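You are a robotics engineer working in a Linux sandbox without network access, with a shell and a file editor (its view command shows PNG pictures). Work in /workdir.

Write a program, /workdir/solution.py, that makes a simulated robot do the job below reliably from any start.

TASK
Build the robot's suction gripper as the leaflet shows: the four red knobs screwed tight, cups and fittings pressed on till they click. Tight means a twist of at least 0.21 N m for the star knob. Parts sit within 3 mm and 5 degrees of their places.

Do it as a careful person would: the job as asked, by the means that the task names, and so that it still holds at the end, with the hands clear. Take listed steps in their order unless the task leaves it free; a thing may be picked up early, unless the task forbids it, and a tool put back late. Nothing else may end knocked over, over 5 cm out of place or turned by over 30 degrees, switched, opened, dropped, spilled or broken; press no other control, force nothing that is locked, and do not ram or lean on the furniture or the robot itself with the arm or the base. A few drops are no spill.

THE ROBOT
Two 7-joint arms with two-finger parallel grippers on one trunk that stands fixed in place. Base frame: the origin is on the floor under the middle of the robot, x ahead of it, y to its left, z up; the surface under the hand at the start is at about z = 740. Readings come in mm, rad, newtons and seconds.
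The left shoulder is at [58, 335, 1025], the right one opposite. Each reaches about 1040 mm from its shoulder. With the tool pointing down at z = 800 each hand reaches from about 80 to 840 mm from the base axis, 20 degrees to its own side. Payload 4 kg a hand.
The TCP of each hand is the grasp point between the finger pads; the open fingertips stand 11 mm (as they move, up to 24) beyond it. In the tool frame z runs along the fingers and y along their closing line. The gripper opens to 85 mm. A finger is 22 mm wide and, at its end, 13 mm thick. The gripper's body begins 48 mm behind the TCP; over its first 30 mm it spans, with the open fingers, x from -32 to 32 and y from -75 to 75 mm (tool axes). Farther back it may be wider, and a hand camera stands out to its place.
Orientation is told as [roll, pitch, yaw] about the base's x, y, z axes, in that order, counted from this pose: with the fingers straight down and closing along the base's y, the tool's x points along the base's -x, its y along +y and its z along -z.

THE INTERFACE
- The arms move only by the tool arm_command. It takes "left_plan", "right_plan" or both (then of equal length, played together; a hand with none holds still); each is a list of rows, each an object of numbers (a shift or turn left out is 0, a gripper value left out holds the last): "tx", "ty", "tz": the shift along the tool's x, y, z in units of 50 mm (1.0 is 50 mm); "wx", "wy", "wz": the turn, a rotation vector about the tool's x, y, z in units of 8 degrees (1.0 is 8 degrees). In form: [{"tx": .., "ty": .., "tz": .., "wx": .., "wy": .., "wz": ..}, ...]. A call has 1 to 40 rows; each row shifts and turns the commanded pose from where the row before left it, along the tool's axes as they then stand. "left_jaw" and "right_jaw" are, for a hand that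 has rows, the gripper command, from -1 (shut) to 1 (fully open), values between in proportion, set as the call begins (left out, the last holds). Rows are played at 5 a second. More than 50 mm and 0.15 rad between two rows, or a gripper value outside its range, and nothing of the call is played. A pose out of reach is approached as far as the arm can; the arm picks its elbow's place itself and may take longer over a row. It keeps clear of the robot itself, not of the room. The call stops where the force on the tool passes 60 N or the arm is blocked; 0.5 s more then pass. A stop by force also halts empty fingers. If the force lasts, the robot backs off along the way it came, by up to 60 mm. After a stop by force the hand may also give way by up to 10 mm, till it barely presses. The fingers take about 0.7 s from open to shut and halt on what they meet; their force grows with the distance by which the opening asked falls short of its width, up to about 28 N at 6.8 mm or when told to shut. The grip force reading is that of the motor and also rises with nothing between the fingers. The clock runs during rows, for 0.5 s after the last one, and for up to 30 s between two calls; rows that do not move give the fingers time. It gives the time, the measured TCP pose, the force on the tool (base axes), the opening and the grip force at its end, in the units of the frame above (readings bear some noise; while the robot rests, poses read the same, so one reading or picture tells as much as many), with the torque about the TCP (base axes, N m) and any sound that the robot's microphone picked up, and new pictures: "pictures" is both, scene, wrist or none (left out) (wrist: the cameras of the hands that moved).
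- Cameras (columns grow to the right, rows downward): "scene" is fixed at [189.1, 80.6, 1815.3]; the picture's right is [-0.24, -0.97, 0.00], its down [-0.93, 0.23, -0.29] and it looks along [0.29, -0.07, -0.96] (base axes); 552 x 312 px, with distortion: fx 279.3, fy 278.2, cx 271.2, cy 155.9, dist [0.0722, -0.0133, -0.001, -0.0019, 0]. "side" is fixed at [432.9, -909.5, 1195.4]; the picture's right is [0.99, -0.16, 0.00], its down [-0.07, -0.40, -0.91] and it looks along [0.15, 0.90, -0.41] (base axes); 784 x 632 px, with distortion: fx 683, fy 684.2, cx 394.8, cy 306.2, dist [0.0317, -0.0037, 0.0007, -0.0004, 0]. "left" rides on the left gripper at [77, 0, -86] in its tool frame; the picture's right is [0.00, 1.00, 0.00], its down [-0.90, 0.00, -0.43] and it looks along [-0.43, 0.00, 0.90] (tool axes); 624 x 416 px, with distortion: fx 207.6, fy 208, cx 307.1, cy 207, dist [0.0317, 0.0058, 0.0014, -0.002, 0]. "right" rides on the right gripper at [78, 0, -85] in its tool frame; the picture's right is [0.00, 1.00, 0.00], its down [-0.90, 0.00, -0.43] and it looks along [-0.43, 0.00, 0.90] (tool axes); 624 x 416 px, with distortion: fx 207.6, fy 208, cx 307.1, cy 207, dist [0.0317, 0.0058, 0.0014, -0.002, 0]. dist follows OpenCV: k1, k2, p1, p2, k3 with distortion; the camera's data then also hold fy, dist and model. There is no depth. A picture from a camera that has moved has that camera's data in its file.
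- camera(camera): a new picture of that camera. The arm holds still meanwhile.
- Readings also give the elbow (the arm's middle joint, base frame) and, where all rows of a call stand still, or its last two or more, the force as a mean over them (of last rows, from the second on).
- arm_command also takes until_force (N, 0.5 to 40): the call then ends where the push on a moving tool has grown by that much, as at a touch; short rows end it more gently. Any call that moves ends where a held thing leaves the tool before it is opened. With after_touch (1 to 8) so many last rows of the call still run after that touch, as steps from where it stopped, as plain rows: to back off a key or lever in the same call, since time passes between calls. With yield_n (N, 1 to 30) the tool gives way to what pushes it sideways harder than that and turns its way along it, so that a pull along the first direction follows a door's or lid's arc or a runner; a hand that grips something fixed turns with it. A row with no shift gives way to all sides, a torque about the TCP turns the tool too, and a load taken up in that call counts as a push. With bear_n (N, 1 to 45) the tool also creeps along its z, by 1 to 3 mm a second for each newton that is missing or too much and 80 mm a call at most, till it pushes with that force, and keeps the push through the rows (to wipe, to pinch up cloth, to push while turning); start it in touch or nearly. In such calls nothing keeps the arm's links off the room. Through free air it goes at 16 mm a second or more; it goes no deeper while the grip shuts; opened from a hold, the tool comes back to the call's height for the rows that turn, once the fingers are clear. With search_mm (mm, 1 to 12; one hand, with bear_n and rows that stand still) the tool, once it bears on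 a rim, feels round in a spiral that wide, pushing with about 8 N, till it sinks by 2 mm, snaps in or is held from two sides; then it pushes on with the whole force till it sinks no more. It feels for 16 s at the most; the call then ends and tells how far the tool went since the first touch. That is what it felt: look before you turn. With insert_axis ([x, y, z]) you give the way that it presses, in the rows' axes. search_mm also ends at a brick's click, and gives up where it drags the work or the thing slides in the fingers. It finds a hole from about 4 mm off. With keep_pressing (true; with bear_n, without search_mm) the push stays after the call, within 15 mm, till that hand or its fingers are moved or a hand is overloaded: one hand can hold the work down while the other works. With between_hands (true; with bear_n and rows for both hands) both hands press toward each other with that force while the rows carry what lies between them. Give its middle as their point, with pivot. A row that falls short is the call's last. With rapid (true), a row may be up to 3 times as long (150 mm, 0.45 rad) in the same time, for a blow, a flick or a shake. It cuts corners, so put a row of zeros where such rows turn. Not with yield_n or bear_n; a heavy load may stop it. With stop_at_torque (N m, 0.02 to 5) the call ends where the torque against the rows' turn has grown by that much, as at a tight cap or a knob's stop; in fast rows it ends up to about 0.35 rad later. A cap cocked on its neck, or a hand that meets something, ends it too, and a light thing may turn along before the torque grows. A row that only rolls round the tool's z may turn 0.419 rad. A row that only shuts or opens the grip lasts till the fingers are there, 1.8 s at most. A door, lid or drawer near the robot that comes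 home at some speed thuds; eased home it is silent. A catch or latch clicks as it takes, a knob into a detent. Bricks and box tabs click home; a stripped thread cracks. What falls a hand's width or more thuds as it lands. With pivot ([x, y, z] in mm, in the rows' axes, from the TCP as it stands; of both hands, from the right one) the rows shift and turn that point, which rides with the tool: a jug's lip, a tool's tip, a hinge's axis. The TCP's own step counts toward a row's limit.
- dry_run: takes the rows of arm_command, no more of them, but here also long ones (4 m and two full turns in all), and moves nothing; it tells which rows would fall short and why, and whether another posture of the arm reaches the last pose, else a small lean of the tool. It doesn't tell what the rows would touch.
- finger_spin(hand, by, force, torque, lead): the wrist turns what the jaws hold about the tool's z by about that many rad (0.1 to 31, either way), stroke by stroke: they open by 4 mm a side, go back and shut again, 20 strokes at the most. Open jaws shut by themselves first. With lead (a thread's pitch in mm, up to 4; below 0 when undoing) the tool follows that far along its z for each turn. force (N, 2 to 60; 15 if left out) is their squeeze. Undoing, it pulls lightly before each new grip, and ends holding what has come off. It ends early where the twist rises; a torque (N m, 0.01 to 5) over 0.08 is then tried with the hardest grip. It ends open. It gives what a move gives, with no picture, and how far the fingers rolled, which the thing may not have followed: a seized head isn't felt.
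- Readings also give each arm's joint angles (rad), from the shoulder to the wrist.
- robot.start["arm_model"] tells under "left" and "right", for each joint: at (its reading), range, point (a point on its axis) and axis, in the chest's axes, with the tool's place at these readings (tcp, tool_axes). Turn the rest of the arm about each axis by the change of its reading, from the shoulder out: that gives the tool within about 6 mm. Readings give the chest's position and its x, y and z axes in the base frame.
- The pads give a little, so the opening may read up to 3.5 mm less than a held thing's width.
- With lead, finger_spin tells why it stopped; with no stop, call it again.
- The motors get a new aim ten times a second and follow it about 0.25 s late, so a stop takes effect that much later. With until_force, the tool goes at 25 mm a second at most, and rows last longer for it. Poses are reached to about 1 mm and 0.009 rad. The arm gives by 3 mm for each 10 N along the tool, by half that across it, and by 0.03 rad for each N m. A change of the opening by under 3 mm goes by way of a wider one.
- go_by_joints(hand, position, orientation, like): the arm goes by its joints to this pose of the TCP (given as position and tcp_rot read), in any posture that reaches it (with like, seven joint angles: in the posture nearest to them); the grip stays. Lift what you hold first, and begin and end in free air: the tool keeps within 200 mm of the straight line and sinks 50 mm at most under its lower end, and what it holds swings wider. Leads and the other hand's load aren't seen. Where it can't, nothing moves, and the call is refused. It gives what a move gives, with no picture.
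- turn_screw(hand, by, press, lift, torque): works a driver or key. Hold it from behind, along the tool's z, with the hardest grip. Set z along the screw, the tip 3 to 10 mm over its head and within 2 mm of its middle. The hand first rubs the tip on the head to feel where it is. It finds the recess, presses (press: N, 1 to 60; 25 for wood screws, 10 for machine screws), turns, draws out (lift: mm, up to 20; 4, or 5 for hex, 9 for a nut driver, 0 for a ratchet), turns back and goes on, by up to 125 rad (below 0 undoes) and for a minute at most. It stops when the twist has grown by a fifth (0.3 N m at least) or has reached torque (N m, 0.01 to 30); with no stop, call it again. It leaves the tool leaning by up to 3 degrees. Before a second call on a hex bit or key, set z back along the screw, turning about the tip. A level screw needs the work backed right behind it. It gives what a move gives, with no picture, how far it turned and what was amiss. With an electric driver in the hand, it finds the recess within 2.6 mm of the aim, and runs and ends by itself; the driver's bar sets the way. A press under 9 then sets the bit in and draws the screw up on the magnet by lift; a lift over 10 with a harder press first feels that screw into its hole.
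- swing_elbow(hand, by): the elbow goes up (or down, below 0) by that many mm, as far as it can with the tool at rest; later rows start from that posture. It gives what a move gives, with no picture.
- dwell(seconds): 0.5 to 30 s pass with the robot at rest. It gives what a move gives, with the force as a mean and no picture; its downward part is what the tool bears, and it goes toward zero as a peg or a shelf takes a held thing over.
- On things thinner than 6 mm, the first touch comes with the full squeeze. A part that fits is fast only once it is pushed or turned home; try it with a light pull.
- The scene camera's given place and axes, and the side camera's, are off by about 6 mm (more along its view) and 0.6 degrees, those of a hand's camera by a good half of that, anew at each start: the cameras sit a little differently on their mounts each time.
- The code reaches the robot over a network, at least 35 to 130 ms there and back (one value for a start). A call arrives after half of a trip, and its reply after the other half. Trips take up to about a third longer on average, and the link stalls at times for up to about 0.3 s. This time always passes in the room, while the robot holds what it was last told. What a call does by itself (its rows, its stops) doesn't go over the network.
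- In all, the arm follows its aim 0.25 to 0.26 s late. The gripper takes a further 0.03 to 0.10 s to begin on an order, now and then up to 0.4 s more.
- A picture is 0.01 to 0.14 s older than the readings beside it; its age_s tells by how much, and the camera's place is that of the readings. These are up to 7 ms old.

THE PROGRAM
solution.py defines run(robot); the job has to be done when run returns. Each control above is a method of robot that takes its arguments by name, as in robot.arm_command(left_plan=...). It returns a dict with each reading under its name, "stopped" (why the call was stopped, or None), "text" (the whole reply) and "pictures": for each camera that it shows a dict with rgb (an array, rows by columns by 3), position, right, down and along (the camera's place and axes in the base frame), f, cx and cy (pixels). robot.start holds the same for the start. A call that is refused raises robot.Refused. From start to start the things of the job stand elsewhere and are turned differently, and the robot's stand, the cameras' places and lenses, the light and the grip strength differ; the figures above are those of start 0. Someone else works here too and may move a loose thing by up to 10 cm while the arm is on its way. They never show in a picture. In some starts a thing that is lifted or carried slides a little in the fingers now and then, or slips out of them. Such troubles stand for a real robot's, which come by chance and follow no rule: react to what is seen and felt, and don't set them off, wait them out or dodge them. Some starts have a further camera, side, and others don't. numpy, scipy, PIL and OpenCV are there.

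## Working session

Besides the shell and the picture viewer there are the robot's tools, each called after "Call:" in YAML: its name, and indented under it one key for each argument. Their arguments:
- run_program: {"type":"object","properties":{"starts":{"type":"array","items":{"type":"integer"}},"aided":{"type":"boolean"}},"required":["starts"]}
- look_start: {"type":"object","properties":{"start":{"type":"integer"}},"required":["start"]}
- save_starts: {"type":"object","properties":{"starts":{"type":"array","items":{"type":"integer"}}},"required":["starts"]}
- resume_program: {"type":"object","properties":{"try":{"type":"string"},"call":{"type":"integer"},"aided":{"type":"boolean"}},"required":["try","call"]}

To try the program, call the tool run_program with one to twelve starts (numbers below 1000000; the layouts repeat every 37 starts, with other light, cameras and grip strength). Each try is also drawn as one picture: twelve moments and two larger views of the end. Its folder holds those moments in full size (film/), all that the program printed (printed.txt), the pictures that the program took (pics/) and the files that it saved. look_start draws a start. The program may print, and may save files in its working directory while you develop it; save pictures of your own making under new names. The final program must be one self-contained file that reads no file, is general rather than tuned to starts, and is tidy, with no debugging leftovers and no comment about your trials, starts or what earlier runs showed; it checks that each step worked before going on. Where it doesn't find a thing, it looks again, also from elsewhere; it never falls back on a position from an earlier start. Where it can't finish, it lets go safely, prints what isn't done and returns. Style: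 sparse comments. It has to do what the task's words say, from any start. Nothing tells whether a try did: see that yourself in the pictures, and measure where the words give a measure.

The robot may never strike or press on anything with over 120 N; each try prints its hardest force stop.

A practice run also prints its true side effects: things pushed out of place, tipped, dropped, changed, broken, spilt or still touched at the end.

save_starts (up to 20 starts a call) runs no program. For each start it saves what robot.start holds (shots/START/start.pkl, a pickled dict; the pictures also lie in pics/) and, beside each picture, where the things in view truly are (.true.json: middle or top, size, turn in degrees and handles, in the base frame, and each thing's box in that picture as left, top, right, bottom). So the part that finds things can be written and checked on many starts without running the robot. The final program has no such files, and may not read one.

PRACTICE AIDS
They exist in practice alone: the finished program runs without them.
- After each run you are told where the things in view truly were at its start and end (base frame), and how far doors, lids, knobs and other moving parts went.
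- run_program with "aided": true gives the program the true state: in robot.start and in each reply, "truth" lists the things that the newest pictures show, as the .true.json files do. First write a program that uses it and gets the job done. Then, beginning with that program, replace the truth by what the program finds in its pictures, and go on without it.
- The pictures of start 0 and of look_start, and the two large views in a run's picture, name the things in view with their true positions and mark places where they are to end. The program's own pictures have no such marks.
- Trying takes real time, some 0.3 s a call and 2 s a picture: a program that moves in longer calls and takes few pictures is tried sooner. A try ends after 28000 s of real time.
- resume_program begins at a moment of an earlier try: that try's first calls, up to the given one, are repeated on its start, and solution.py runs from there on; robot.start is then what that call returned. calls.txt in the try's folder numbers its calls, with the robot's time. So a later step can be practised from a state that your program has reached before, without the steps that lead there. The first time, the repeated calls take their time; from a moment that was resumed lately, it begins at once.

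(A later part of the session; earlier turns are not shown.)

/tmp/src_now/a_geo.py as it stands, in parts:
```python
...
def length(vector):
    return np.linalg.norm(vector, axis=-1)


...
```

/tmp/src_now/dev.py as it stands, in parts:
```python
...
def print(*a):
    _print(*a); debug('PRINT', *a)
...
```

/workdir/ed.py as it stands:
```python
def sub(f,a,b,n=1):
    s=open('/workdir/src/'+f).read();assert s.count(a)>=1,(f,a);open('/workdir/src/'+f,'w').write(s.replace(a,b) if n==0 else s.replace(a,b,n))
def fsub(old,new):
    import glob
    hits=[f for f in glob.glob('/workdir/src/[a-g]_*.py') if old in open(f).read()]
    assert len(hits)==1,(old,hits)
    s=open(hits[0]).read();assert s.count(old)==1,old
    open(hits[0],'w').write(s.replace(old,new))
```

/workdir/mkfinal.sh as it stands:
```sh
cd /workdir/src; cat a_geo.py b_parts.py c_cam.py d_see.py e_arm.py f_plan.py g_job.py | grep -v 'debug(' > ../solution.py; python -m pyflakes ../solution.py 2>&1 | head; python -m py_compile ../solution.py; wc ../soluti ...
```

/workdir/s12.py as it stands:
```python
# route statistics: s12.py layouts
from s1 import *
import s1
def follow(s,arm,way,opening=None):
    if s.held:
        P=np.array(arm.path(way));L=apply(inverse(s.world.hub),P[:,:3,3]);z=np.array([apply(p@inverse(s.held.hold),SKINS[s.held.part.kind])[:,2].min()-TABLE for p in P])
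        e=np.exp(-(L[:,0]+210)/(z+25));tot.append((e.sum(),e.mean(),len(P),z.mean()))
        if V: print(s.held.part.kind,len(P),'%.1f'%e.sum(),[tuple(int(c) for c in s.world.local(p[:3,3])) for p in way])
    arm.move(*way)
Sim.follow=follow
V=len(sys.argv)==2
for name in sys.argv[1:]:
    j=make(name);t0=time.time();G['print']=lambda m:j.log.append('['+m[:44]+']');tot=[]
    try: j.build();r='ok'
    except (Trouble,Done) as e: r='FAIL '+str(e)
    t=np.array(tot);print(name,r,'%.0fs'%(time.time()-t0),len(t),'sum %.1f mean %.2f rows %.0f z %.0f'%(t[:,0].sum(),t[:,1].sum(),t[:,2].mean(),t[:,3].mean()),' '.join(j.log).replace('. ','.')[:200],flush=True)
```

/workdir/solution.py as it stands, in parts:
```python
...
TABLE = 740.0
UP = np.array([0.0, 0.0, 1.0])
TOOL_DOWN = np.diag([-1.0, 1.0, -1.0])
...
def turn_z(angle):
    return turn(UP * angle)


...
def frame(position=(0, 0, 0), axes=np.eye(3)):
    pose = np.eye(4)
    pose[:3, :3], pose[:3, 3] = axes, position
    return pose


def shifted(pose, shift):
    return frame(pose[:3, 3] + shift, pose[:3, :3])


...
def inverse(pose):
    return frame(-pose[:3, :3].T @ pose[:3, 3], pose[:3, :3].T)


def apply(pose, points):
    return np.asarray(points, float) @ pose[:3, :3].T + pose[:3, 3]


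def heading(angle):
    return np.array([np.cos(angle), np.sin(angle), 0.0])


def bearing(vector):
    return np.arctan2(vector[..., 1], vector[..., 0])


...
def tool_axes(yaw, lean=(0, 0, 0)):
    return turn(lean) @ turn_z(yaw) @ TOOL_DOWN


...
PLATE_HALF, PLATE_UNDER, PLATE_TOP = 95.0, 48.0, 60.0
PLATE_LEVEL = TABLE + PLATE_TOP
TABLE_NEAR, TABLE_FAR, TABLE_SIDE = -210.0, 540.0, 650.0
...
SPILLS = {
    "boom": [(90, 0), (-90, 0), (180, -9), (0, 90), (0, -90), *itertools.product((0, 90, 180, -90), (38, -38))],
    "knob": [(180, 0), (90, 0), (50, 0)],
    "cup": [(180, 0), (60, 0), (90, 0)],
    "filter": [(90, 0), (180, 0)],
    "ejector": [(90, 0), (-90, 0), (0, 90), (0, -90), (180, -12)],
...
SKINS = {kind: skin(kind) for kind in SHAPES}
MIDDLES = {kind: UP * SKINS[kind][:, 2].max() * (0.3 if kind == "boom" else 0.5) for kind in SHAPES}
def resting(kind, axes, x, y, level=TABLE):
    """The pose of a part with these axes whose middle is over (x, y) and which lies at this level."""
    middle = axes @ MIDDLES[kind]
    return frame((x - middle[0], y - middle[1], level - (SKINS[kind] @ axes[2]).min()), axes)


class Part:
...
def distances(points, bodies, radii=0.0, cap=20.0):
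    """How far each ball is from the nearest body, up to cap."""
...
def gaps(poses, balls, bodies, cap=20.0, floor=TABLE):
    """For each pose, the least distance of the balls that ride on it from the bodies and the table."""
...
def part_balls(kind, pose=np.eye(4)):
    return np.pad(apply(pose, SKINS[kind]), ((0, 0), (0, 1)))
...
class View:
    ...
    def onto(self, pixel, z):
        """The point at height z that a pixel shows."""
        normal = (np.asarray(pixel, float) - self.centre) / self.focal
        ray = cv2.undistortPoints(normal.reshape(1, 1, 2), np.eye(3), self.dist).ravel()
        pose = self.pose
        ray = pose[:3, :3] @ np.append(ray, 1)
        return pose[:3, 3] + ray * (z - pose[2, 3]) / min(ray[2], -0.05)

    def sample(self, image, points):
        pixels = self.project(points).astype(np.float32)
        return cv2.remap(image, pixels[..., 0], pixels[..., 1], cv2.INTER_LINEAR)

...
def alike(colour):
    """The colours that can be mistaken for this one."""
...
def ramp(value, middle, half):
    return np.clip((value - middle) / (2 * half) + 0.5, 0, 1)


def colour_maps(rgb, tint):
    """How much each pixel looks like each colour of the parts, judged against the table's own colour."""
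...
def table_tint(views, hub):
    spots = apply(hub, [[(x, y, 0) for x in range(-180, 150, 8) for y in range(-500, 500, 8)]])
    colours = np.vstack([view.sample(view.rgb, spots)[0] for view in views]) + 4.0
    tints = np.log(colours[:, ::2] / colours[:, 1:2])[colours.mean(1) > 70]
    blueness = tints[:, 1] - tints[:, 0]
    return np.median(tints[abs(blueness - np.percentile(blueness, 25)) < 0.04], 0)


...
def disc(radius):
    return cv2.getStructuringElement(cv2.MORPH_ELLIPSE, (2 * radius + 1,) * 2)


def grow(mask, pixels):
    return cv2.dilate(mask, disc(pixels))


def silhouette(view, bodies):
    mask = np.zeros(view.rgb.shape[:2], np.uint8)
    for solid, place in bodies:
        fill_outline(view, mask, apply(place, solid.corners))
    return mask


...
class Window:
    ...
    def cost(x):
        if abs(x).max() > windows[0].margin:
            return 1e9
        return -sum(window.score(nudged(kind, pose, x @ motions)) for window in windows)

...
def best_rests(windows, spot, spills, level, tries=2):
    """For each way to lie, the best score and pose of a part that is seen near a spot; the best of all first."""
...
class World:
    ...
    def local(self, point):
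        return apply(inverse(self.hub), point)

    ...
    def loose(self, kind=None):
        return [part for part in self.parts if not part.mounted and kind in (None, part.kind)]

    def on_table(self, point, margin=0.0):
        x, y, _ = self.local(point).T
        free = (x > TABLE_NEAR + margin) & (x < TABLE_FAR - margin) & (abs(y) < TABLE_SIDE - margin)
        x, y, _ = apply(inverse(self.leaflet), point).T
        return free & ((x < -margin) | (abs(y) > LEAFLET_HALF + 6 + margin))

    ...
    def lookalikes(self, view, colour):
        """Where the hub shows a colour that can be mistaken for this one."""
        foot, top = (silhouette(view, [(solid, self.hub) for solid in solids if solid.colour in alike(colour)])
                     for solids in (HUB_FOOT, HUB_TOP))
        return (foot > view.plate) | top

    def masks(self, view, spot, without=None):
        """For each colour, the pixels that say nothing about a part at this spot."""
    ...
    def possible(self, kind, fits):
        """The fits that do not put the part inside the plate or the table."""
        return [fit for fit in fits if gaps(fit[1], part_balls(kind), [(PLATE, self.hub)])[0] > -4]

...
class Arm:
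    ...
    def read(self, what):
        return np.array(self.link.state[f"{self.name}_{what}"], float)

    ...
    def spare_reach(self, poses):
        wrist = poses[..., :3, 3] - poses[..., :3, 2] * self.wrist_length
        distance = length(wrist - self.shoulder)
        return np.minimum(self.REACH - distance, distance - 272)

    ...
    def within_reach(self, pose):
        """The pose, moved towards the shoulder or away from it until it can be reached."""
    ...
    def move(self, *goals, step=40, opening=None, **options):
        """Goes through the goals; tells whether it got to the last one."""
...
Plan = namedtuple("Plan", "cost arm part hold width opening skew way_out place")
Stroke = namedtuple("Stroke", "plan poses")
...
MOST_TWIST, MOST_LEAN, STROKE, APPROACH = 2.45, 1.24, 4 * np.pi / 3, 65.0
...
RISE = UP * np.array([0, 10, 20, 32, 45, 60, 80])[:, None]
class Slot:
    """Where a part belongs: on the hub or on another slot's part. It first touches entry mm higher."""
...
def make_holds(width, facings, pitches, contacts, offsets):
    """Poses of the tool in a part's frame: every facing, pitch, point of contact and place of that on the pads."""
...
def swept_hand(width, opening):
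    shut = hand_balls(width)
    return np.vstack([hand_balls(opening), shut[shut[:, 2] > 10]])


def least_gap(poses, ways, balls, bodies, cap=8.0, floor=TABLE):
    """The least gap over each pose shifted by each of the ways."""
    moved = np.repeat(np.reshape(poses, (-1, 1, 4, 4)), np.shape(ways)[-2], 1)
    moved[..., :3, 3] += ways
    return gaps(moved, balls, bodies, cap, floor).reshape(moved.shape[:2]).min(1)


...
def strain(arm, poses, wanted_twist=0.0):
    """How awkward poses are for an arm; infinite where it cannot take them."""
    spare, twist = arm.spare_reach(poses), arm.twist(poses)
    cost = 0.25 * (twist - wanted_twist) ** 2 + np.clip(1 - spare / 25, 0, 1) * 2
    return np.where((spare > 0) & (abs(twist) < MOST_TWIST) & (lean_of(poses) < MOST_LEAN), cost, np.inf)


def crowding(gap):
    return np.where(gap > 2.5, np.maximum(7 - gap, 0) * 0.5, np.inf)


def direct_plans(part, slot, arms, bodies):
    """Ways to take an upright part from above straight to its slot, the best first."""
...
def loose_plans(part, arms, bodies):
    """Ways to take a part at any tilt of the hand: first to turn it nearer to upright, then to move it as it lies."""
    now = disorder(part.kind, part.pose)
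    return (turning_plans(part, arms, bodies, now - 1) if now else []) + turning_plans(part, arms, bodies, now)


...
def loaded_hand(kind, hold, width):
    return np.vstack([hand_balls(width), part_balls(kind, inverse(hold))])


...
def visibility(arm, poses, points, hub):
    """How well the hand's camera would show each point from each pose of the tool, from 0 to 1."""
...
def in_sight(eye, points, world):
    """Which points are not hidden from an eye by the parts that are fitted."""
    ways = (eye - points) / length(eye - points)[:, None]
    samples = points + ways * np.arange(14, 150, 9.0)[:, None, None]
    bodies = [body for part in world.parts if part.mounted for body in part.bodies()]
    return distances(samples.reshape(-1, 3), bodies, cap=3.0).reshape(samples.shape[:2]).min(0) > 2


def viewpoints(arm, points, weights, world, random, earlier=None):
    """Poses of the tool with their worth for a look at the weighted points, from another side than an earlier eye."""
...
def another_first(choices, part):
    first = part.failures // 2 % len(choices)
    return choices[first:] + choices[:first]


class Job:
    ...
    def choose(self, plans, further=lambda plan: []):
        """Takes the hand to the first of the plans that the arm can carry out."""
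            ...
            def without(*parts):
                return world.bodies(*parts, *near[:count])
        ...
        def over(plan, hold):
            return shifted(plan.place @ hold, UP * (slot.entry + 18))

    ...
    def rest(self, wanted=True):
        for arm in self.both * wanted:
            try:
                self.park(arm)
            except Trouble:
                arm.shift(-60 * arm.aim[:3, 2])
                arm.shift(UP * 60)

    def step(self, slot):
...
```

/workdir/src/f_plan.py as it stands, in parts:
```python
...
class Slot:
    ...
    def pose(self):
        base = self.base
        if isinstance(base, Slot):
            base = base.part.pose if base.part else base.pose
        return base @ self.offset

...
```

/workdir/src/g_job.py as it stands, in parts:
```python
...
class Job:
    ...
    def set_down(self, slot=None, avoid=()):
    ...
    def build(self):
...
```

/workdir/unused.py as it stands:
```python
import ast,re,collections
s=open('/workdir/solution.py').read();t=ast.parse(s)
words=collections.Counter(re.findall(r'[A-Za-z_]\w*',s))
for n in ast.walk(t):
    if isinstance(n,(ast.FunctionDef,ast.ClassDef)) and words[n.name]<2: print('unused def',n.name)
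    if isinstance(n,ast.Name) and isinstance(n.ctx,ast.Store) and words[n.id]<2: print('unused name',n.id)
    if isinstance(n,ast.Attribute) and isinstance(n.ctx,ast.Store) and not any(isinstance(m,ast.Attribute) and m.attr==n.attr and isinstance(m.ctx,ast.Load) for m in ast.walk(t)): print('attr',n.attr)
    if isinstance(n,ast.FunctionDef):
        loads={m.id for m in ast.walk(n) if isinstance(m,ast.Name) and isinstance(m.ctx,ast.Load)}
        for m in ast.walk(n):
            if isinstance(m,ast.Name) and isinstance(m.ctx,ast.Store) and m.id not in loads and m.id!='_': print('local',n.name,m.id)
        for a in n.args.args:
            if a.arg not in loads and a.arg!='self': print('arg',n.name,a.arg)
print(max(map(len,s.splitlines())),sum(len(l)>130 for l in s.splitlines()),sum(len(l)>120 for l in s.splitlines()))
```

```bash
cd /workdir; cat > e9.py <<'E'
from ed import fsub
fsub('''            on_pin = arm.pose[2, 3] - seat[2, 3] < slot.entry - 3
            if self.link.snaps > snaps or not on_pin and force > 16:
                break
''','''            miss = arm.pose[:3, 3] - seat[:3, 3]
            on_pin = miss[2] < slot.entry - 3 and length(miss[:2]) < 3
            if self.link.snaps > snaps or not on_pin and force > 16:
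                break
''')
fsub('''    """A step did not work."""

''','''    """A step did not work."""


SETBACKS = (Trouble, ValueError)  # also a fit or a search that had nothing to work on

''')
fsub('''                    self.set_down()
            except Trouble as trouble:''','''                    self.set_down()
            except SETBACKS as trouble:''')
fsub('''            except Trouble as trouble:
                print(f"{trouble}; trying again.")''','''            except SETBACKS as trouble:
                print(f"{trouble}; trying again.")''')
fsub('''        job.build()
    except Trouble as trouble:''','''        job.build()
    except SETBACKS as trouble:''')
E
python e9.py; sh mkfinal.sh; awk 'length>120{print FILENAME":"FNR": "$0}' src/[a-g]_*.py | grep -v 'debug(' | sed 's/src.//; s/_[a-z]*.py//'
```

```text
python3.13: No module named pyflakes
  2014  12557 102082 ../solution.py
b:161:             near = np.flatnonzero((low[2] < b[2]) & (low[1] < b[1]) & (high[1] > a[1]) & (low[0] < b[0]) & (high[0] > a[0]))
d:32:         return ramp(strength, least, 0.12) * ramp(spread - abs((hue - middle + 180) % 360 - 180), 0, 4) * ramp(value, 0.16, 0.05)
d:41:             "white": plain * np.maximum(ramp(cool - warm, 0.055, 0.03) * ramp(value, 0.62, 0.1), ramp(value, 1.2, 0.08)),
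d:164:         moved = np.stack([map_coordinates(second[..., k], (rows + shift, columns), order=1, mode="nearest") for k in range(3)], 1)
d:250:         self.tints = {arm: table_tint([view for view in views if view.arm is arm], hub) for arm in {view.arm for view in views}}
d:274:         view.maps = {colour: image.astype(np.float16) for colour, image in colour_maps(view.rgb, self.tints[view.arm]).items()}
d:284:             around = cv2.medianBlur(np.where(shown, value, np.median(value[shown])).astype(np.uint8), 2 * int(50 * scale) + 1)
d:285:             bright = cv2.morphologyEx(ramp((value + 4) / (around + 4.0), 1.27, 0.08) * shown, cv2.MORPH_OPEN, disc(int(3.5 * scale)))
d:307:             mask = silhouette(view, [body for body in behind if body[0].colour in alike(colour)]) | self.lookalikes(view, colour)
d:328:         """The spots that a picture's patches may show, with their levels; other pictures tell of ones high on the hub."""
d:333:             levels = [PLATE_LEVEL if abs(self.local(view.onto(centre, PLATE_LEVEL))[:2]).max() < PLATE_HALF - 4 else TABLE]
d:336:                 other.sample(mask, ray[None])[0] for other, mask in patches.items() if length(other.pose[:3, 3] - eye) > 90)
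d:425:         spilt = self.possible(part.kind, best_rests(windows, part.middle, SPILLS[part.kind], part.level, tries=6)) or [standing]
e:149:                            orientation=self.read("tcp_rot").tolist(), like=[self.side * 0.75, 0.4, 0, 1.4, 0, 1.4, self.side])
f:48:                                    Slot("silencer", ejector, (18, 0, 31), 10), Slot("sensor", hub, (-60, 0, PLATE_TOP), 10)]
f:70:     heights = {"knob": (9.5, 13, 17), "cup": (29,), "filter": (9, 21, 37), "silencer": (9, 20, 32), "sensor": (10, 24, 39)}
f:136:                     plans.append(Plan(cost, arm, part, holds[i], width, width + 14, 0.0, 0 * UP, places[j] @ inverse(holds[i])))
f:143:     return np.where(up[..., 2] > 0.9, 0, np.where((up[..., 2] < -0.6) | ((kind == "boom") & (abs(up[..., 1]) > 0.7)), 2, 1))
f:166:         holds = make_holds(width, facings, np.radians(np.arange(-180, 180, 10)), contacts, [(0, 10), (0, 4), (-7, 4), (7, 4)])
f:186:                     yield Plan(cost[i], arm, part, holds[i], width, opening, skew, None, resting(kind, rest[i, :3, :3], 0, 0))
f:242:             start = frame((*(part.middle + push * back - ahead * (55 - overlap))[:2], TABLE), turn_z(bearing(ahead * -end))) @ hold
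f:244:                          if abs(apply(inverse(hub), part.middle + push * back + ahead * (overlap - far))[:2]).max() > PLATE_HALF + 22)
f:256:                      + crowding(least_gap(boom.pose, RISE[1:], part_balls("boom"), bodies_without(boom))[0]) for boom in booms]
f:270:             strokes.append(Stroke(Plan(cost, arm, boom, hold, 22, 36, 0.0, 0 * UP, resting("boom", np.eye(3), 0, 0)), poses))
f:288:     cost += 1000 * ~world.on_table(spots, radius + 80) * bool(turns) - 2 * distances(spots, world.leaflet_bodies(), cap=130.0 + radius)
f:290:     able = [other for other in arms if slot and other.spare_reach(frame(slot.pose[:3, 3] + UP * 30, TOOL_DOWN)) > 0] or arms
f:301:         return min((other.cost for other in direct_plans(there, slot, arms, world.bodies(part))), default=99) if slot else 0
f:322:     """Where to lift a part to the height of the hub, the safest first: dropped from high up, it may roll off the table."""
f:327:     return [frame(apply(hub, (*spots[i], start[2, 3] - TABLE)), goal[:3, :3]) for i in np.argsort(risk) if risk[i] <= risk[0]]
f:336:         return gaps(poses, balls, bodies).min() if arm.spare_reach(poses).min() > min(arm.spare_reach(start), 0) - 12 else -np.inf
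f:396:     poses[:, :3, :3] = tool_axes((azimuth + np.pi + random.uniform(-0.9, 0.9, count))[:, None], np.cross(UP, outward) * lean[:, None])
f:404:     poses, shown = poses[usable], visibility(arm, poses[usable], points[chief], world.hub) * weights[chief] * worth[usable, None]
g:47:             balls, bodies = loaded_hand(self.held.part.kind, self.held.hold, self.held.width), self.world.bodies(self.held.part)
g:90:             arm.move(arm.within_reach(frame(centre + UP * z - heading(yaw) * (z - 190) * 0.6, tool_axes(yaw))), opening=85)
g:124:         choices = [choice for arm in self.arms for choice in viewpoints(arm, points, weights, self.world, self.random, earlier)]
g:153:                 weights *= 1 - 0.85 * visibility(view.arm, view.tool[None], points, world.hub)[0] * in_sight(view.pose[:3, 3], points, world)
g:195:         if part not in world.parts or not part.examined or length(apply(part.pose - expected, SKINS[part.kind])).max() > 7 + 3 * part.daring:
g:217:         self.as_gripped = Part(part.kind, part.pose), view, world.masks(view, part.middle, part)("red" if part.kind == "knob" else "blue")
g:251:         part.pose = resting(part.kind, place[:3, :3], *apply(arm.pose @ inverse(self.held.hold), MIDDLES[part.kind])[:2])
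g:259:         """Goes through the open slots in thought; gives the plans for the first and the parts that will be hard to get at."""
g:268:                 plans = direct_plans(part, slot, self.arms, built + [b for other in waiting if other is not part for b in other.bodies()])
g:295:         near = sorted((other for other in world.loose() if other not in (part, *behind)), key=lambda other: length(other.middle - part.middle))
g:299:             if loose_plans(part, self.arms, without(part)) or covered and rake_strokes(part, booms, self.arms, world.hub, without):
g:305:         plan = self.choose([stroke.plan for stroke in strokes], lambda plan: next(list(s.poses) for s in strokes if s.plan is plan))
g:308:         first, start, last = next(stroke.poses for stroke in strokes if stroke.plan is plan) @ inverse(plan.hold) @ self.held.hold
g:334:         plan = self.choose(another_first(plans[:8], plans[0].part), lambda plan: [over(plan, plan.hold), plan.place @ plan.hold])
g:413:         """Tries spots round the aim until the part gets lower than this height over its seat, or else takes the lowest."""
g:427:         """Lets go halfway down the pin and pushes with the fingertips: snapping on in the grip, it would pull the ejector off."""
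g:459:         """Pushes a fitted part home with the hand that suits best; tells whether it is seated, or None if no hand gets there."""
g:496:         turned = [frame(axis - UP * a / (2 * np.pi), turn_z(-a)) @ shifted(start, -axis) for a in np.linspace(0, STROKE, 30)]
g:558:         blocked = [(part, own) for part, own in blocked if part.failures + part.moves < patience or own is slot or part.level > TABLE]
g:559:         blocked.sort(key=lambda item: (item[0].failures + item[0].moves - 3 * (not item[0].upright or item[0].level > TABLE),
```

```bash
cd /workdir; cp -r src src_bak7; python s12.py 0 4 17 > o1.txt; cat > e10.py <<'E'
from ed import fsub
R=[
('''            near = np.flatnonzero((low[2] < b[2]) & (low[1] < b[1]) & (high[1] > a[1]) & (low[0] < b[0]) & (high[0] > a[0]))
''','''            over = (low[0] < b[0]) & (high[0] > a[0]) & (low[1] < b[1]) & (high[1] > a[1])
            near = np.flatnonzero(over & (low[2] < b[2]))
'''),
('''        return ramp(strength, least, 0.12) * ramp(spread - abs((hue - middle + 180) % 360 - 180), 0, 4) * ramp(value, 0.16, 0.05)
''','''        off = abs((hue - middle + 180) % 360 - 180)
        return ramp(strength, least, 0.12) * ramp(spread - off, 0, 4) * ramp(value, 0.16, 0.05)
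'''),
('''    unlettered = cv2''','''    whitish = np.maximum(ramp(cool - warm, 0.055, 0.03) * ramp(value, 0.62, 0.1), ramp(value, 1.2, 0.08))
    unlettered = cv2'''),
('''            "white": plain * np.maximum(ramp(cool - warm, 0.055, 0.03) * ramp(value, 0.62, 0.1), ramp(value, 1.2, 0.08)),
            "glossy": glossy,''','''            "white": plain * whitish, "glossy": glossy,'''),
('''        moved = np.stack([map_coordinates(second[..., k], (rows + shift, columns), order=1, mode="nearest") for k in range(3)], 1)
        terms = np.hstack([moved, shading])
''','''        moved = [map_coordinates(second[..., k], (rows + shift, columns), order=1, mode="nearest") for k in range(3)]
        terms = np.column_stack([*moved, shading])
'''),
('''        self.tints = {arm: table_tint([view for view in views if view.arm is arm], hub) for arm in {view.arm for view in views}}
''','''        self.tints = {arm: table_tint([view for view in views if view.arm is arm], hub)
                      for arm in {view.arm for view in views}}
'''),
('''        view.maps = {colour: image.astype(np.float16) for colour, image in colour_maps(view.rgb, self.tints[view.arm]).items()}
''','''        maps = colour_maps(view.rgb, self.tints[view.arm])
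        view.maps = {colour: image.astype(np.float16) for colour, image in maps.items()}
'''),
('''            around = cv2.medianBlur(np.where(shown, value, np.median(value[shown])).astype(np.uint8), 2 * int(50 * scale) + 1)
            bright = cv2.morphologyEx(ramp((value + 4) / (around + 4.0), 1.27, 0.08) * shown, cv2.MORPH_OPEN, disc(int(3.5 * scale)))
''','''            plate = np.where(shown, value, np.median(value[shown])).astype(np.uint8)
            contrast = (value + 4) / (cv2.medianBlur(plate, 2 * int(50 * scale) + 1) + 4.0)
            bright = cv2.morphologyEx(ramp(contrast, 1.27, 0.08) * shown, cv2.MORPH_OPEN, disc(int(3.5 * scale)))
'''),
('''            mask = silhouette(view, [body for body in behind if body[0].colour in alike(colour)]) | self.lookalikes(view, colour)
            return hidden | grow(mask, 2) |''','''            mask = silhouette(view, [body for body in behind if body[0].colour in alike(colour)])
            return hidden | grow(mask | self.lookalikes(view, colour), 2) |'''),
('''"""The spots that a picture's patches may show, with their levels; other pictures tell of ones high on the hub."""''','''"""The spots that a picture's patches may show, with their levels; other pictures tell of those on the hub."""'''),
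('''            levels = [PLATE_LEVEL if abs(self.local(view.onto(centre, PLATE_LEVEL))[:2]).max() < PLATE_HALF - 4 else TABLE]
''','''            levels = [PLATE_LEVEL if self.off_plate(view.onto(centre, PLATE_LEVEL)) < -4 else TABLE]
'''),
('''    def leaflet_bodies(self):''','''    def off_plate(self, point):
        """How far a point is outside the plate, seen from above."""
        return abs(self.local(point)[..., :2]).max(-1) - PLATE_HALF

    def leaflet_bodies(self):'''),
('''            votes = (length(self.local(ray)[:, :2]) < 175) * sum(
                other.sample(mask, ray[None])[0] for other, mask in patches.items() if length(other.pose[:3, 3] - eye) > 90)
''','''            votes = sum(other.sample(patches[other], ray[None])[0] for other in witnesses)
            votes = votes * (length(self.local(ray)[:, :2]) < 175)
'''),
('''        perches = PLATE_LEVEL + np.arange(10, 55, 4.0)
''','''        perches = PLATE_LEVEL + np.arange(10, 55, 4.0)
        witnesses = [other for other in patches if length(other.pose[:3, 3] - eye) > 90]
'''),
('''        spilt = self.possible(part.kind, best_rests(windows, part.middle, SPILLS[part.kind], part.level, tries=6)) or [standing]
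''','''        spilt = best_rests(windows, part.middle, SPILLS[part.kind], part.level, tries=6)
        spilt = self.possible(part.kind, spilt) or [standing]
'''),
('''                           orientation=self.read("tcp_rot").tolist(), like=[self.side * 0.75, 0.4, 0, 1.4, 0, 1.4, self.side])
''','''                           orientation=self.read("tcp_rot").tolist(),
                           like=[self.side * 0.75, 0.4, 0, 1.4, 0, 1.4, self.side])
'''),
('''    return booms + knobs + cups + [Slot("filter", hub, (60, 0, PLATE_TOP), 11), ejector,
                                   Slot("silencer", ejector, (18, 0, 31), 10), Slot("sensor", hub, (-60, 0, PLATE_TOP), 10)]
''','''    return [*booms, *knobs, *cups, Slot("filter", hub, (60, 0, PLATE_TOP), 11), ejector,
            Slot("silencer", ejector, (18, 0, 31), 10), Slot("sensor", hub, (-60, 0, PLATE_TOP), 10)]
'''),
('''"filter": (9, 21, 37), "silencer": (9, 20, 32), "sensor": (10, 24, 39)}
''','''"filter": (9, 21, 37),
               "silencer": (9, 20, 32), "sensor": (10, 24, 39)}
'''),
('''                    plans.append(Plan(cost, arm, part, holds[i], width, width + 14, 0.0, 0 * UP, places[j] @ inverse(holds[i])))
''','''                    fitted = places[j] @ inverse(holds[i])
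                    plans.append(Plan(cost, arm, part, holds[i], width, width + 14, 0.0, 0 * UP, fitted))
'''),
('''    return np.where(up[..., 2] > 0.9, 0, np.where((up[..., 2] < -0.6) | ((kind == "boom") & (abs(up[..., 1]) > 0.7)), 2, 1))
''','''    twice = (up[..., 2] < -0.6) | ((kind == "boom") & (abs(up[..., 1]) > 0.7))
    return np.where(up[..., 2] > 0.9, 0, 1 + twice)
'''),
('''        holds = make_holds(width, facings, np.radians(np.arange(-180, 180, 10)), contacts, [(0, 10), (0, 4), (-7, 4), (7, 4)])
''','''        holds = make_holds(width, facings, pitches, contacts, [(0, 10), (0, 4), (-7, 4), (7, 4)])
'''),
('''    kind = part.kind
    as_it_lies =''','''    kind, pitches = part.kind, np.radians(np.arange(-180, 180, 10))
    as_it_lies ='''),
('''                    yield Plan(cost[i], arm, part, holds[i], width, opening, skew, None, resting(kind, rest[i, :3, :3], 0, 0))
''','''                    place = resting(kind, rest[i, :3, :3], 0, 0)
                    yield Plan(cost[i], arm, part, holds[i], width, opening, skew, None, place)
'''),
('''            back = ((skin - part.middle) @ push).min() - 11 - 3
            start = frame((*(part.middle + push * back - ahead * (55 - overlap))[:2], TABLE), turn_z(bearing(ahead * -end))) @ hold
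            entry = next(far for far in range(20, 400, 10)
                         if abs(apply(inverse(hub), part.middle + push * back + ahead * (overlap - far))[:2]).max() > PLATE_HALF + 22)
''','''            tip = part.middle + push * (((skin - part.middle) @ push).min() - 14) + ahead * overlap
            start = frame((*(tip - ahead * 55)[:2], TABLE), turn_z(bearing(ahead * -end))) @ hold
            entry = next(far for far in range(20, 400, 10) if world.off_plate(tip - ahead * far) > 22)
'''),
('''def rake_strokes(part, booms, arms, hub, bodies_without):''','''def rake_strokes(part, booms, arms, world, bodies_without):'''),
('''    local = apply(inverse(hub), part.middle)
    axis = abs(local[:2]).argmax()
    outward = hub[:3, axis] * np.sign(local[axis])
''','''    local = world.local(part.middle)
    axis = abs(local[:2]).argmax()
    outward = world.hub[:3, axis] * np.sign(local[axis])
'''),
('''rake_strokes(part, booms, self.arms, world.hub, world.bodies)''','''rake_strokes(part, booms, self.arms, world, world.bodies)'''),
('''            costs = [strain(arm, boom.pose @ hold)
                     + crowding(least_gap(boom.pose @ hold, RISE, swept_hand(22, 36), bodies_without(boom))[0])
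                     + crowding(least_gap(boom.pose, RISE[1:], part_balls("boom"), bodies_without(boom))[0]) for boom in booms]
''','''            costs = [strain(arm, boom.pose @ hold)
                     + crowding(least_gap(boom.pose @ hold, RISE, swept_hand(22, 36), bodies_without(boom))[0])
                     + crowding(least_gap(boom.pose, RISE[1:], part_balls("boom"), bodies_without(boom))[0])
                     for boom in booms]
'''),
('''            strokes.append(Stroke(Plan(cost, arm, boom, hold, 22, 36, 0.0, 0 * UP, resting("boom", np.eye(3), 0, 0)), poses))
''','''            plan = Plan(cost, arm, boom, hold, 22, 36, 0.0, 0 * UP, resting("boom", np.eye(3), 0, 0))
            strokes.append(Stroke(plan, poses))
'''),
('''    cost += 3 * np.maximum(TABLE_NEAR + 130 - x, 0)
    cost += 1000 * ~world.on_table(spots, radius + 80) * bool(turns) - 2 * distances(spots, world.leaflet_bodies(), cap=130.0 + radius)
''','''    cost += 3 * np.maximum(TABLE_NEAR + 130 - x, 0) + 1000 * ~world.on_table(spots, radius + 80) * bool(turns)
    cost -= 2 * distances(spots, world.leaflet_bodies(), cap=130.0 + radius)
'''),
('''    able = [other for other in arms if slot and other.spare_reach(frame(slot.pose[:3, 3] + UP * 30, TOOL_DOWN)) > 0] or arms
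    cost -= 2 * np.minimum(np.max([other.spare_reach(above) for other in able], 0), 40)
''','''    able = [other for other in arms if slot and other.spare_reach(frame(slot.pose[:3, 3] + UP * 30, TOOL_DOWN)) > 0]
    cost -= 2 * np.minimum(np.max([other.spare_reach(above) for other in able or arms], 0), 40)
'''),
('''        return min((other.cost for other in direct_plans(there, slot, arms, world.bodies(part))), default=99) if slot else 0
''','''        if slot:
            return min((other.cost for other in direct_plans(there, slot, arms, world.bodies(part))), default=99)
        return 0
'''),
('''"""Where to lift a part to the height of the hub, the safest first: dropped from high up, it may roll off the table."""''','''"""Where to lift a part over the hub, the safest first: dropped from high up, it may roll off the table."""'''),
('''    return [frame(apply(hub, (*spots[i], start[2, 3] - TABLE)), goal[:3, :3]) for i in np.argsort(risk) if risk[i] <= risk[0]]
''','''    return [frame(apply(hub, (*spots[i], start[2, 3] - TABLE)), goal[:3, :3])
            for i in np.argsort(risk) if risk[i] <= risk[0]]
'''),
('''        return gaps(poses, balls, bodies).min() if arm.spare_reach(poses).min() > min(arm.spare_reach(start), 0) - 12 else -np.inf
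''','''        in_reach = arm.spare_reach(poses).min() > min(arm.spare_reach(start), 0) - 12
        return gaps(poses, balls, bodies).min() if in_reach else -np.inf
'''),
('''    poses[:, :3, :3] = tool_axes((azimuth + np.pi + random.uniform(-0.9, 0.9, count))[:, None], np.cross(UP, outward) * lean[:, None])
''','''    yaws = azimuth + np.pi + random.uniform(-0.9, 0.9, count)
    poses[:, :3, :3] = tool_axes(yaws[:, None], np.cross(UP, outward) * lean[:, None])
'''),
('''    chief = np.argsort(-weights)[:500]
    poses, shown = poses[usable], visibility(arm, poses[usable], points[chief], world.hub) * weights[chief] * worth[usable, None]
''','''    poses, chief = poses[usable], np.argsort(-weights)[:500]
    shown = visibility(arm, poses, points[chief], world.hub) * weights[chief] * worth[usable, None]
'''),
('''        if self.held:
            balls, bodies = loaded_hand(self.held.part.kind, self.held.hold, self.held.width), self.world.bodies(self.held.part)
''','''        held = self.held
        if held:
            balls, bodies = loaded_hand(held.part.kind, held.hold, held.width), self.world.bodies(held.part)
'''),
('self.world.hub, bool(self.held)), 9)','self.world.hub, bool(held)), 9)'),
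('''            arm.move(arm.within_reach(frame(centre + UP * z - heading(yaw) * (z - 190) * 0.6, tool_axes(yaw))), opening=85)
''','''            spot = centre + UP * z - heading(yaw) * (z - 190) * 0.6
            arm.move(arm.within_reach(frame(spot, tool_axes(yaw))), opening=85)
'''),
('''        choices = [choice for arm in self.arms for choice in viewpoints(arm, points, weights, self.world, self.random, earlier)]
''','''        choices = [choice for arm in self.arms
                   for choice in viewpoints(arm, points, weights, self.world, self.random, earlier)]
'''),
('''                weights *= 1 - 0.85 * visibility(view.arm, view.tool[None], points, world.hub)[0] * in_sight(view.pose[:3, 3], points, world)
''','''                shown = visibility(view.arm, view.tool[None], points, world.hub)[0]
                weights *= 1 - 0.85 * shown * in_sight(view.pose[:3, 3], points, world)
'''),
('''        out = abs(world.local(points)[:, :2]).max(1)
        weights = np.where(out < 105,''','''        weights = np.where(world.off_plate(points) < 10,'''),
('''        if part not in world.parts or not part.examined or length(apply(part.pose - expected, SKINS[part.kind])).max() > 7 + 3 * part.daring:
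''','''        moved = length(apply(part.pose - expected, SKINS[part.kind])).max() > 7 + 3 * part.daring
        if moved or part not in world.parts or not part.examined:
'''),
('''        self.as_gripped = Part(part.kind, part.pose), view, world.masks(view, part.middle, part)("red" if part.kind == "knob" else "blue")
''','''        hidden = world.masks(view, part.middle, part)("red" if part.kind == "knob" else "blue")
        self.as_gripped = Part(part.kind, part.pose), view, hidden
'''),
('''        part.pose = resting(part.kind, place[:3, :3], *apply(arm.pose @ inverse(self.held.hold), MIDDLES[part.kind])[:2])
''','''        part.pose = resting(part.kind, place[:3, :3], *apply(arm.pose @ inverse(held.hold), MIDDLES[part.kind])[:2])
'''),
('''"""Goes through the open slots in thought; gives the plans for the first and the parts that will be hard to get at."""''','''"""Thinks through the open slots; gives the plans for the first and the parts that will be hard to get at."""'''),
('''                plans = direct_plans(part, slot, self.arms, built + [b for other in waiting if other is not part for b in other.bodies()])
''','''                others = [body for other in waiting if other is not part for body in other.bodies()]
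                plans = direct_plans(part, slot, self.arms, built + others)
'''),
('''        covered = abs(world.local(part.middle)[:2]).max() < PLATE_HALF + (12 if plans else 45) and part.level == TABLE
''','''        covered = world.off_plate(part.middle) < (12 if plans else 45) and part.level == TABLE
'''),
('''        near = sorted((other for other in world.loose() if other not in (part, *behind)), key=lambda other: length(other.middle - part.middle))
''','''        near = sorted((other for other in world.loose() if other not in (part, *behind)),
                      key=lambda other: length(other.middle - part.middle))
'''),
('''            if loose_plans(part, self.arms, without(part)) or covered and rake_strokes(part, booms, self.arms, world.hub, without):
''','''
            if (loose_plans(part, self.arms, without(part))
                    or covered and rake_strokes(part, booms, self.arms, world, without)):
'''),
('''        plan = self.choose([stroke.plan for stroke in strokes], lambda plan: next(list(s.poses) for s in strokes if s.plan is plan))
''','''        def poses_of(plan):
            return next(list(stroke.poses) for stroke in strokes if stroke.plan is plan)

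        plan = self.choose([stroke.plan for stroke in strokes], poses_of)
'''),
('''next(stroke.poses for stroke in strokes if stroke.plan is plan) @ inverse(plan.hold)''','''poses_of(plan) @ inverse(plan.hold)'''),
('''        plan = self.choose(another_first(plans[:8], plans[0].part), lambda plan: [over(plan, plan.hold), plan.place @ plan.hold])
''','''        plan = self.choose(another_first(plans[:8], plans[0].part),
                           lambda plan: [over(plan, plan.hold), plan.place @ plan.hold])
'''),
('''"""Tries spots round the aim until the part gets lower than this height over its seat, or else takes the lowest."""''','''"""Tries spots round the aim until the part sinks to this height over its seat, or else takes the lowest."""'''),
('''"""Lets go halfway down the pin and pushes with the fingertips: snapping on in the grip, it would pull the ejector off."""''','''"""Lets go halfway down the pin and pushes with the fingertips, so that nothing pulls on the part below."""'''),
('''"""Pushes a fitted part home with the hand that suits best; tells whether it is seated, or None if no hand gets there."""''','''"""Pushes a fitted part home; tells whether it is seated, or None if no hand gets there."""'''),
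('''        turned = [frame(axis - UP * a / (2 * np.pi), turn_z(-a)) @ shifted(start, -axis) for a in np.linspace(0, STROKE, 30)]
''','''        turned = [frame(axis - UP * angle / (2 * np.pi), turn_z(-angle)) @ shifted(start, -axis)
                  for angle in np.linspace(0, STROKE, 30)]
'''),
('''        blocked = [(part, own) for part, own in blocked if part.failures + part.moves < patience or own is slot or part.level > TABLE]
        blocked.sort(key=lambda item: (item[0].failures + item[0].moves - 3 * (not item[0].upright or item[0].level > TABLE),
                                       -abs(world.local(item[0].middle)[:2]).max()))
''','''        blocked = [(part, own) for part, own in blocked
                   if part.failures + part.moves < patience or own is slot or part.level > TABLE]
        blocked.sort(key=lambda item: rank(item[0]))
'''),
('''    def step(self, slot):
        world = self.world
''','''    def step(self, slot):
        """Fits a part to the slot, unless one has first to be examined or moved."""
        def rank(part):
            fallen = not part.upright or part.level > TABLE
            return part.failures + part.moves - 3 * fallen, -world.off_plate(part.middle)

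        world = self.world
'''),
]
for a,b in R: fsub(a,b)
E
python e10.py; sh mkfinal.sh; awk 'length>120{print FNR": "$0}' solution.py; python unused.py;  python s12.py 0 4 17 > o2.txt; cat o1.txt o2.txt; python -m pycodestyle --version; python -m flake8 --version
```

```text
python3.13: No module named pyflakes
  2055  12618 102800 ../solution.py
unused def run
arg lay_boom slot
120 0 0
0 ok 6s 18 sum 40.0 mean 1.76 rows 24 z 69 kno:l eje:r ................
4 ok 66s 29 sum 65.8 mean 3.08 rows 19 z 63 boo:r/20 sen:r boo:l boo:l boo:l kno:l/40 boo:l RAKE(knob 4.2) boo:r RAKE(knob 2.7) boo:l kno:r kno:l .L ..............
17 ok 16s 22 sum 56.0 mean 2.34 rows 22 z 63 kno:l/20 kno:l/20 cup:r/60 RAKE(cup 4.3) boo:l cup:l ................
0 ok 6s 18 sum 40.0 mean 1.76 rows 24 z 69 kno:l eje:r ................
4 ok 64s 29 sum 65.8 mean 3.08 rows 19 z 63 boo:r/20 sen:r boo:l boo:l boo:l kno:l/40 boo:l RAKE(knob 4.2) boo:r RAKE(knob 2.7) boo:l kno:r kno:l .L ..............
17 ok 16s 22 sum 56.0 mean 2.34 rows 22 z 63 kno:l/20 kno:l/20 cup:r/60 RAKE(cup 4.3) boo:l cup:l ................
python3.13: No module named pycodestyle
python3.13: No module named flake8
```

```bash
cd /workdir; cat > undef.py <<'E'
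import symtable,builtins,importlib.util
s=open('/workdir/solution.py').read();g={};exec(compile(s,'s','exec'),g)
def walk(t):
    for y in t.get_symbols():
        if y.is_global() and y.is_referenced() and y.get_name() not in g and not hasattr(builtins,y.get_name()): print('undefined',t.get_name(),y.get_name())
    for c in t.get_children(): walk(c)
walk(symtable.symtable(s,'s','exec'));print('checked')
E
python undef.py; grep -n 'debug\|pickle\|open(' solution.py | grep -v 'def \|reopen'; cp solution.py final_a.py
```

```text
undefined top k
undefined top x
undefined top y
undefined top a
undefined top kind
checked
```

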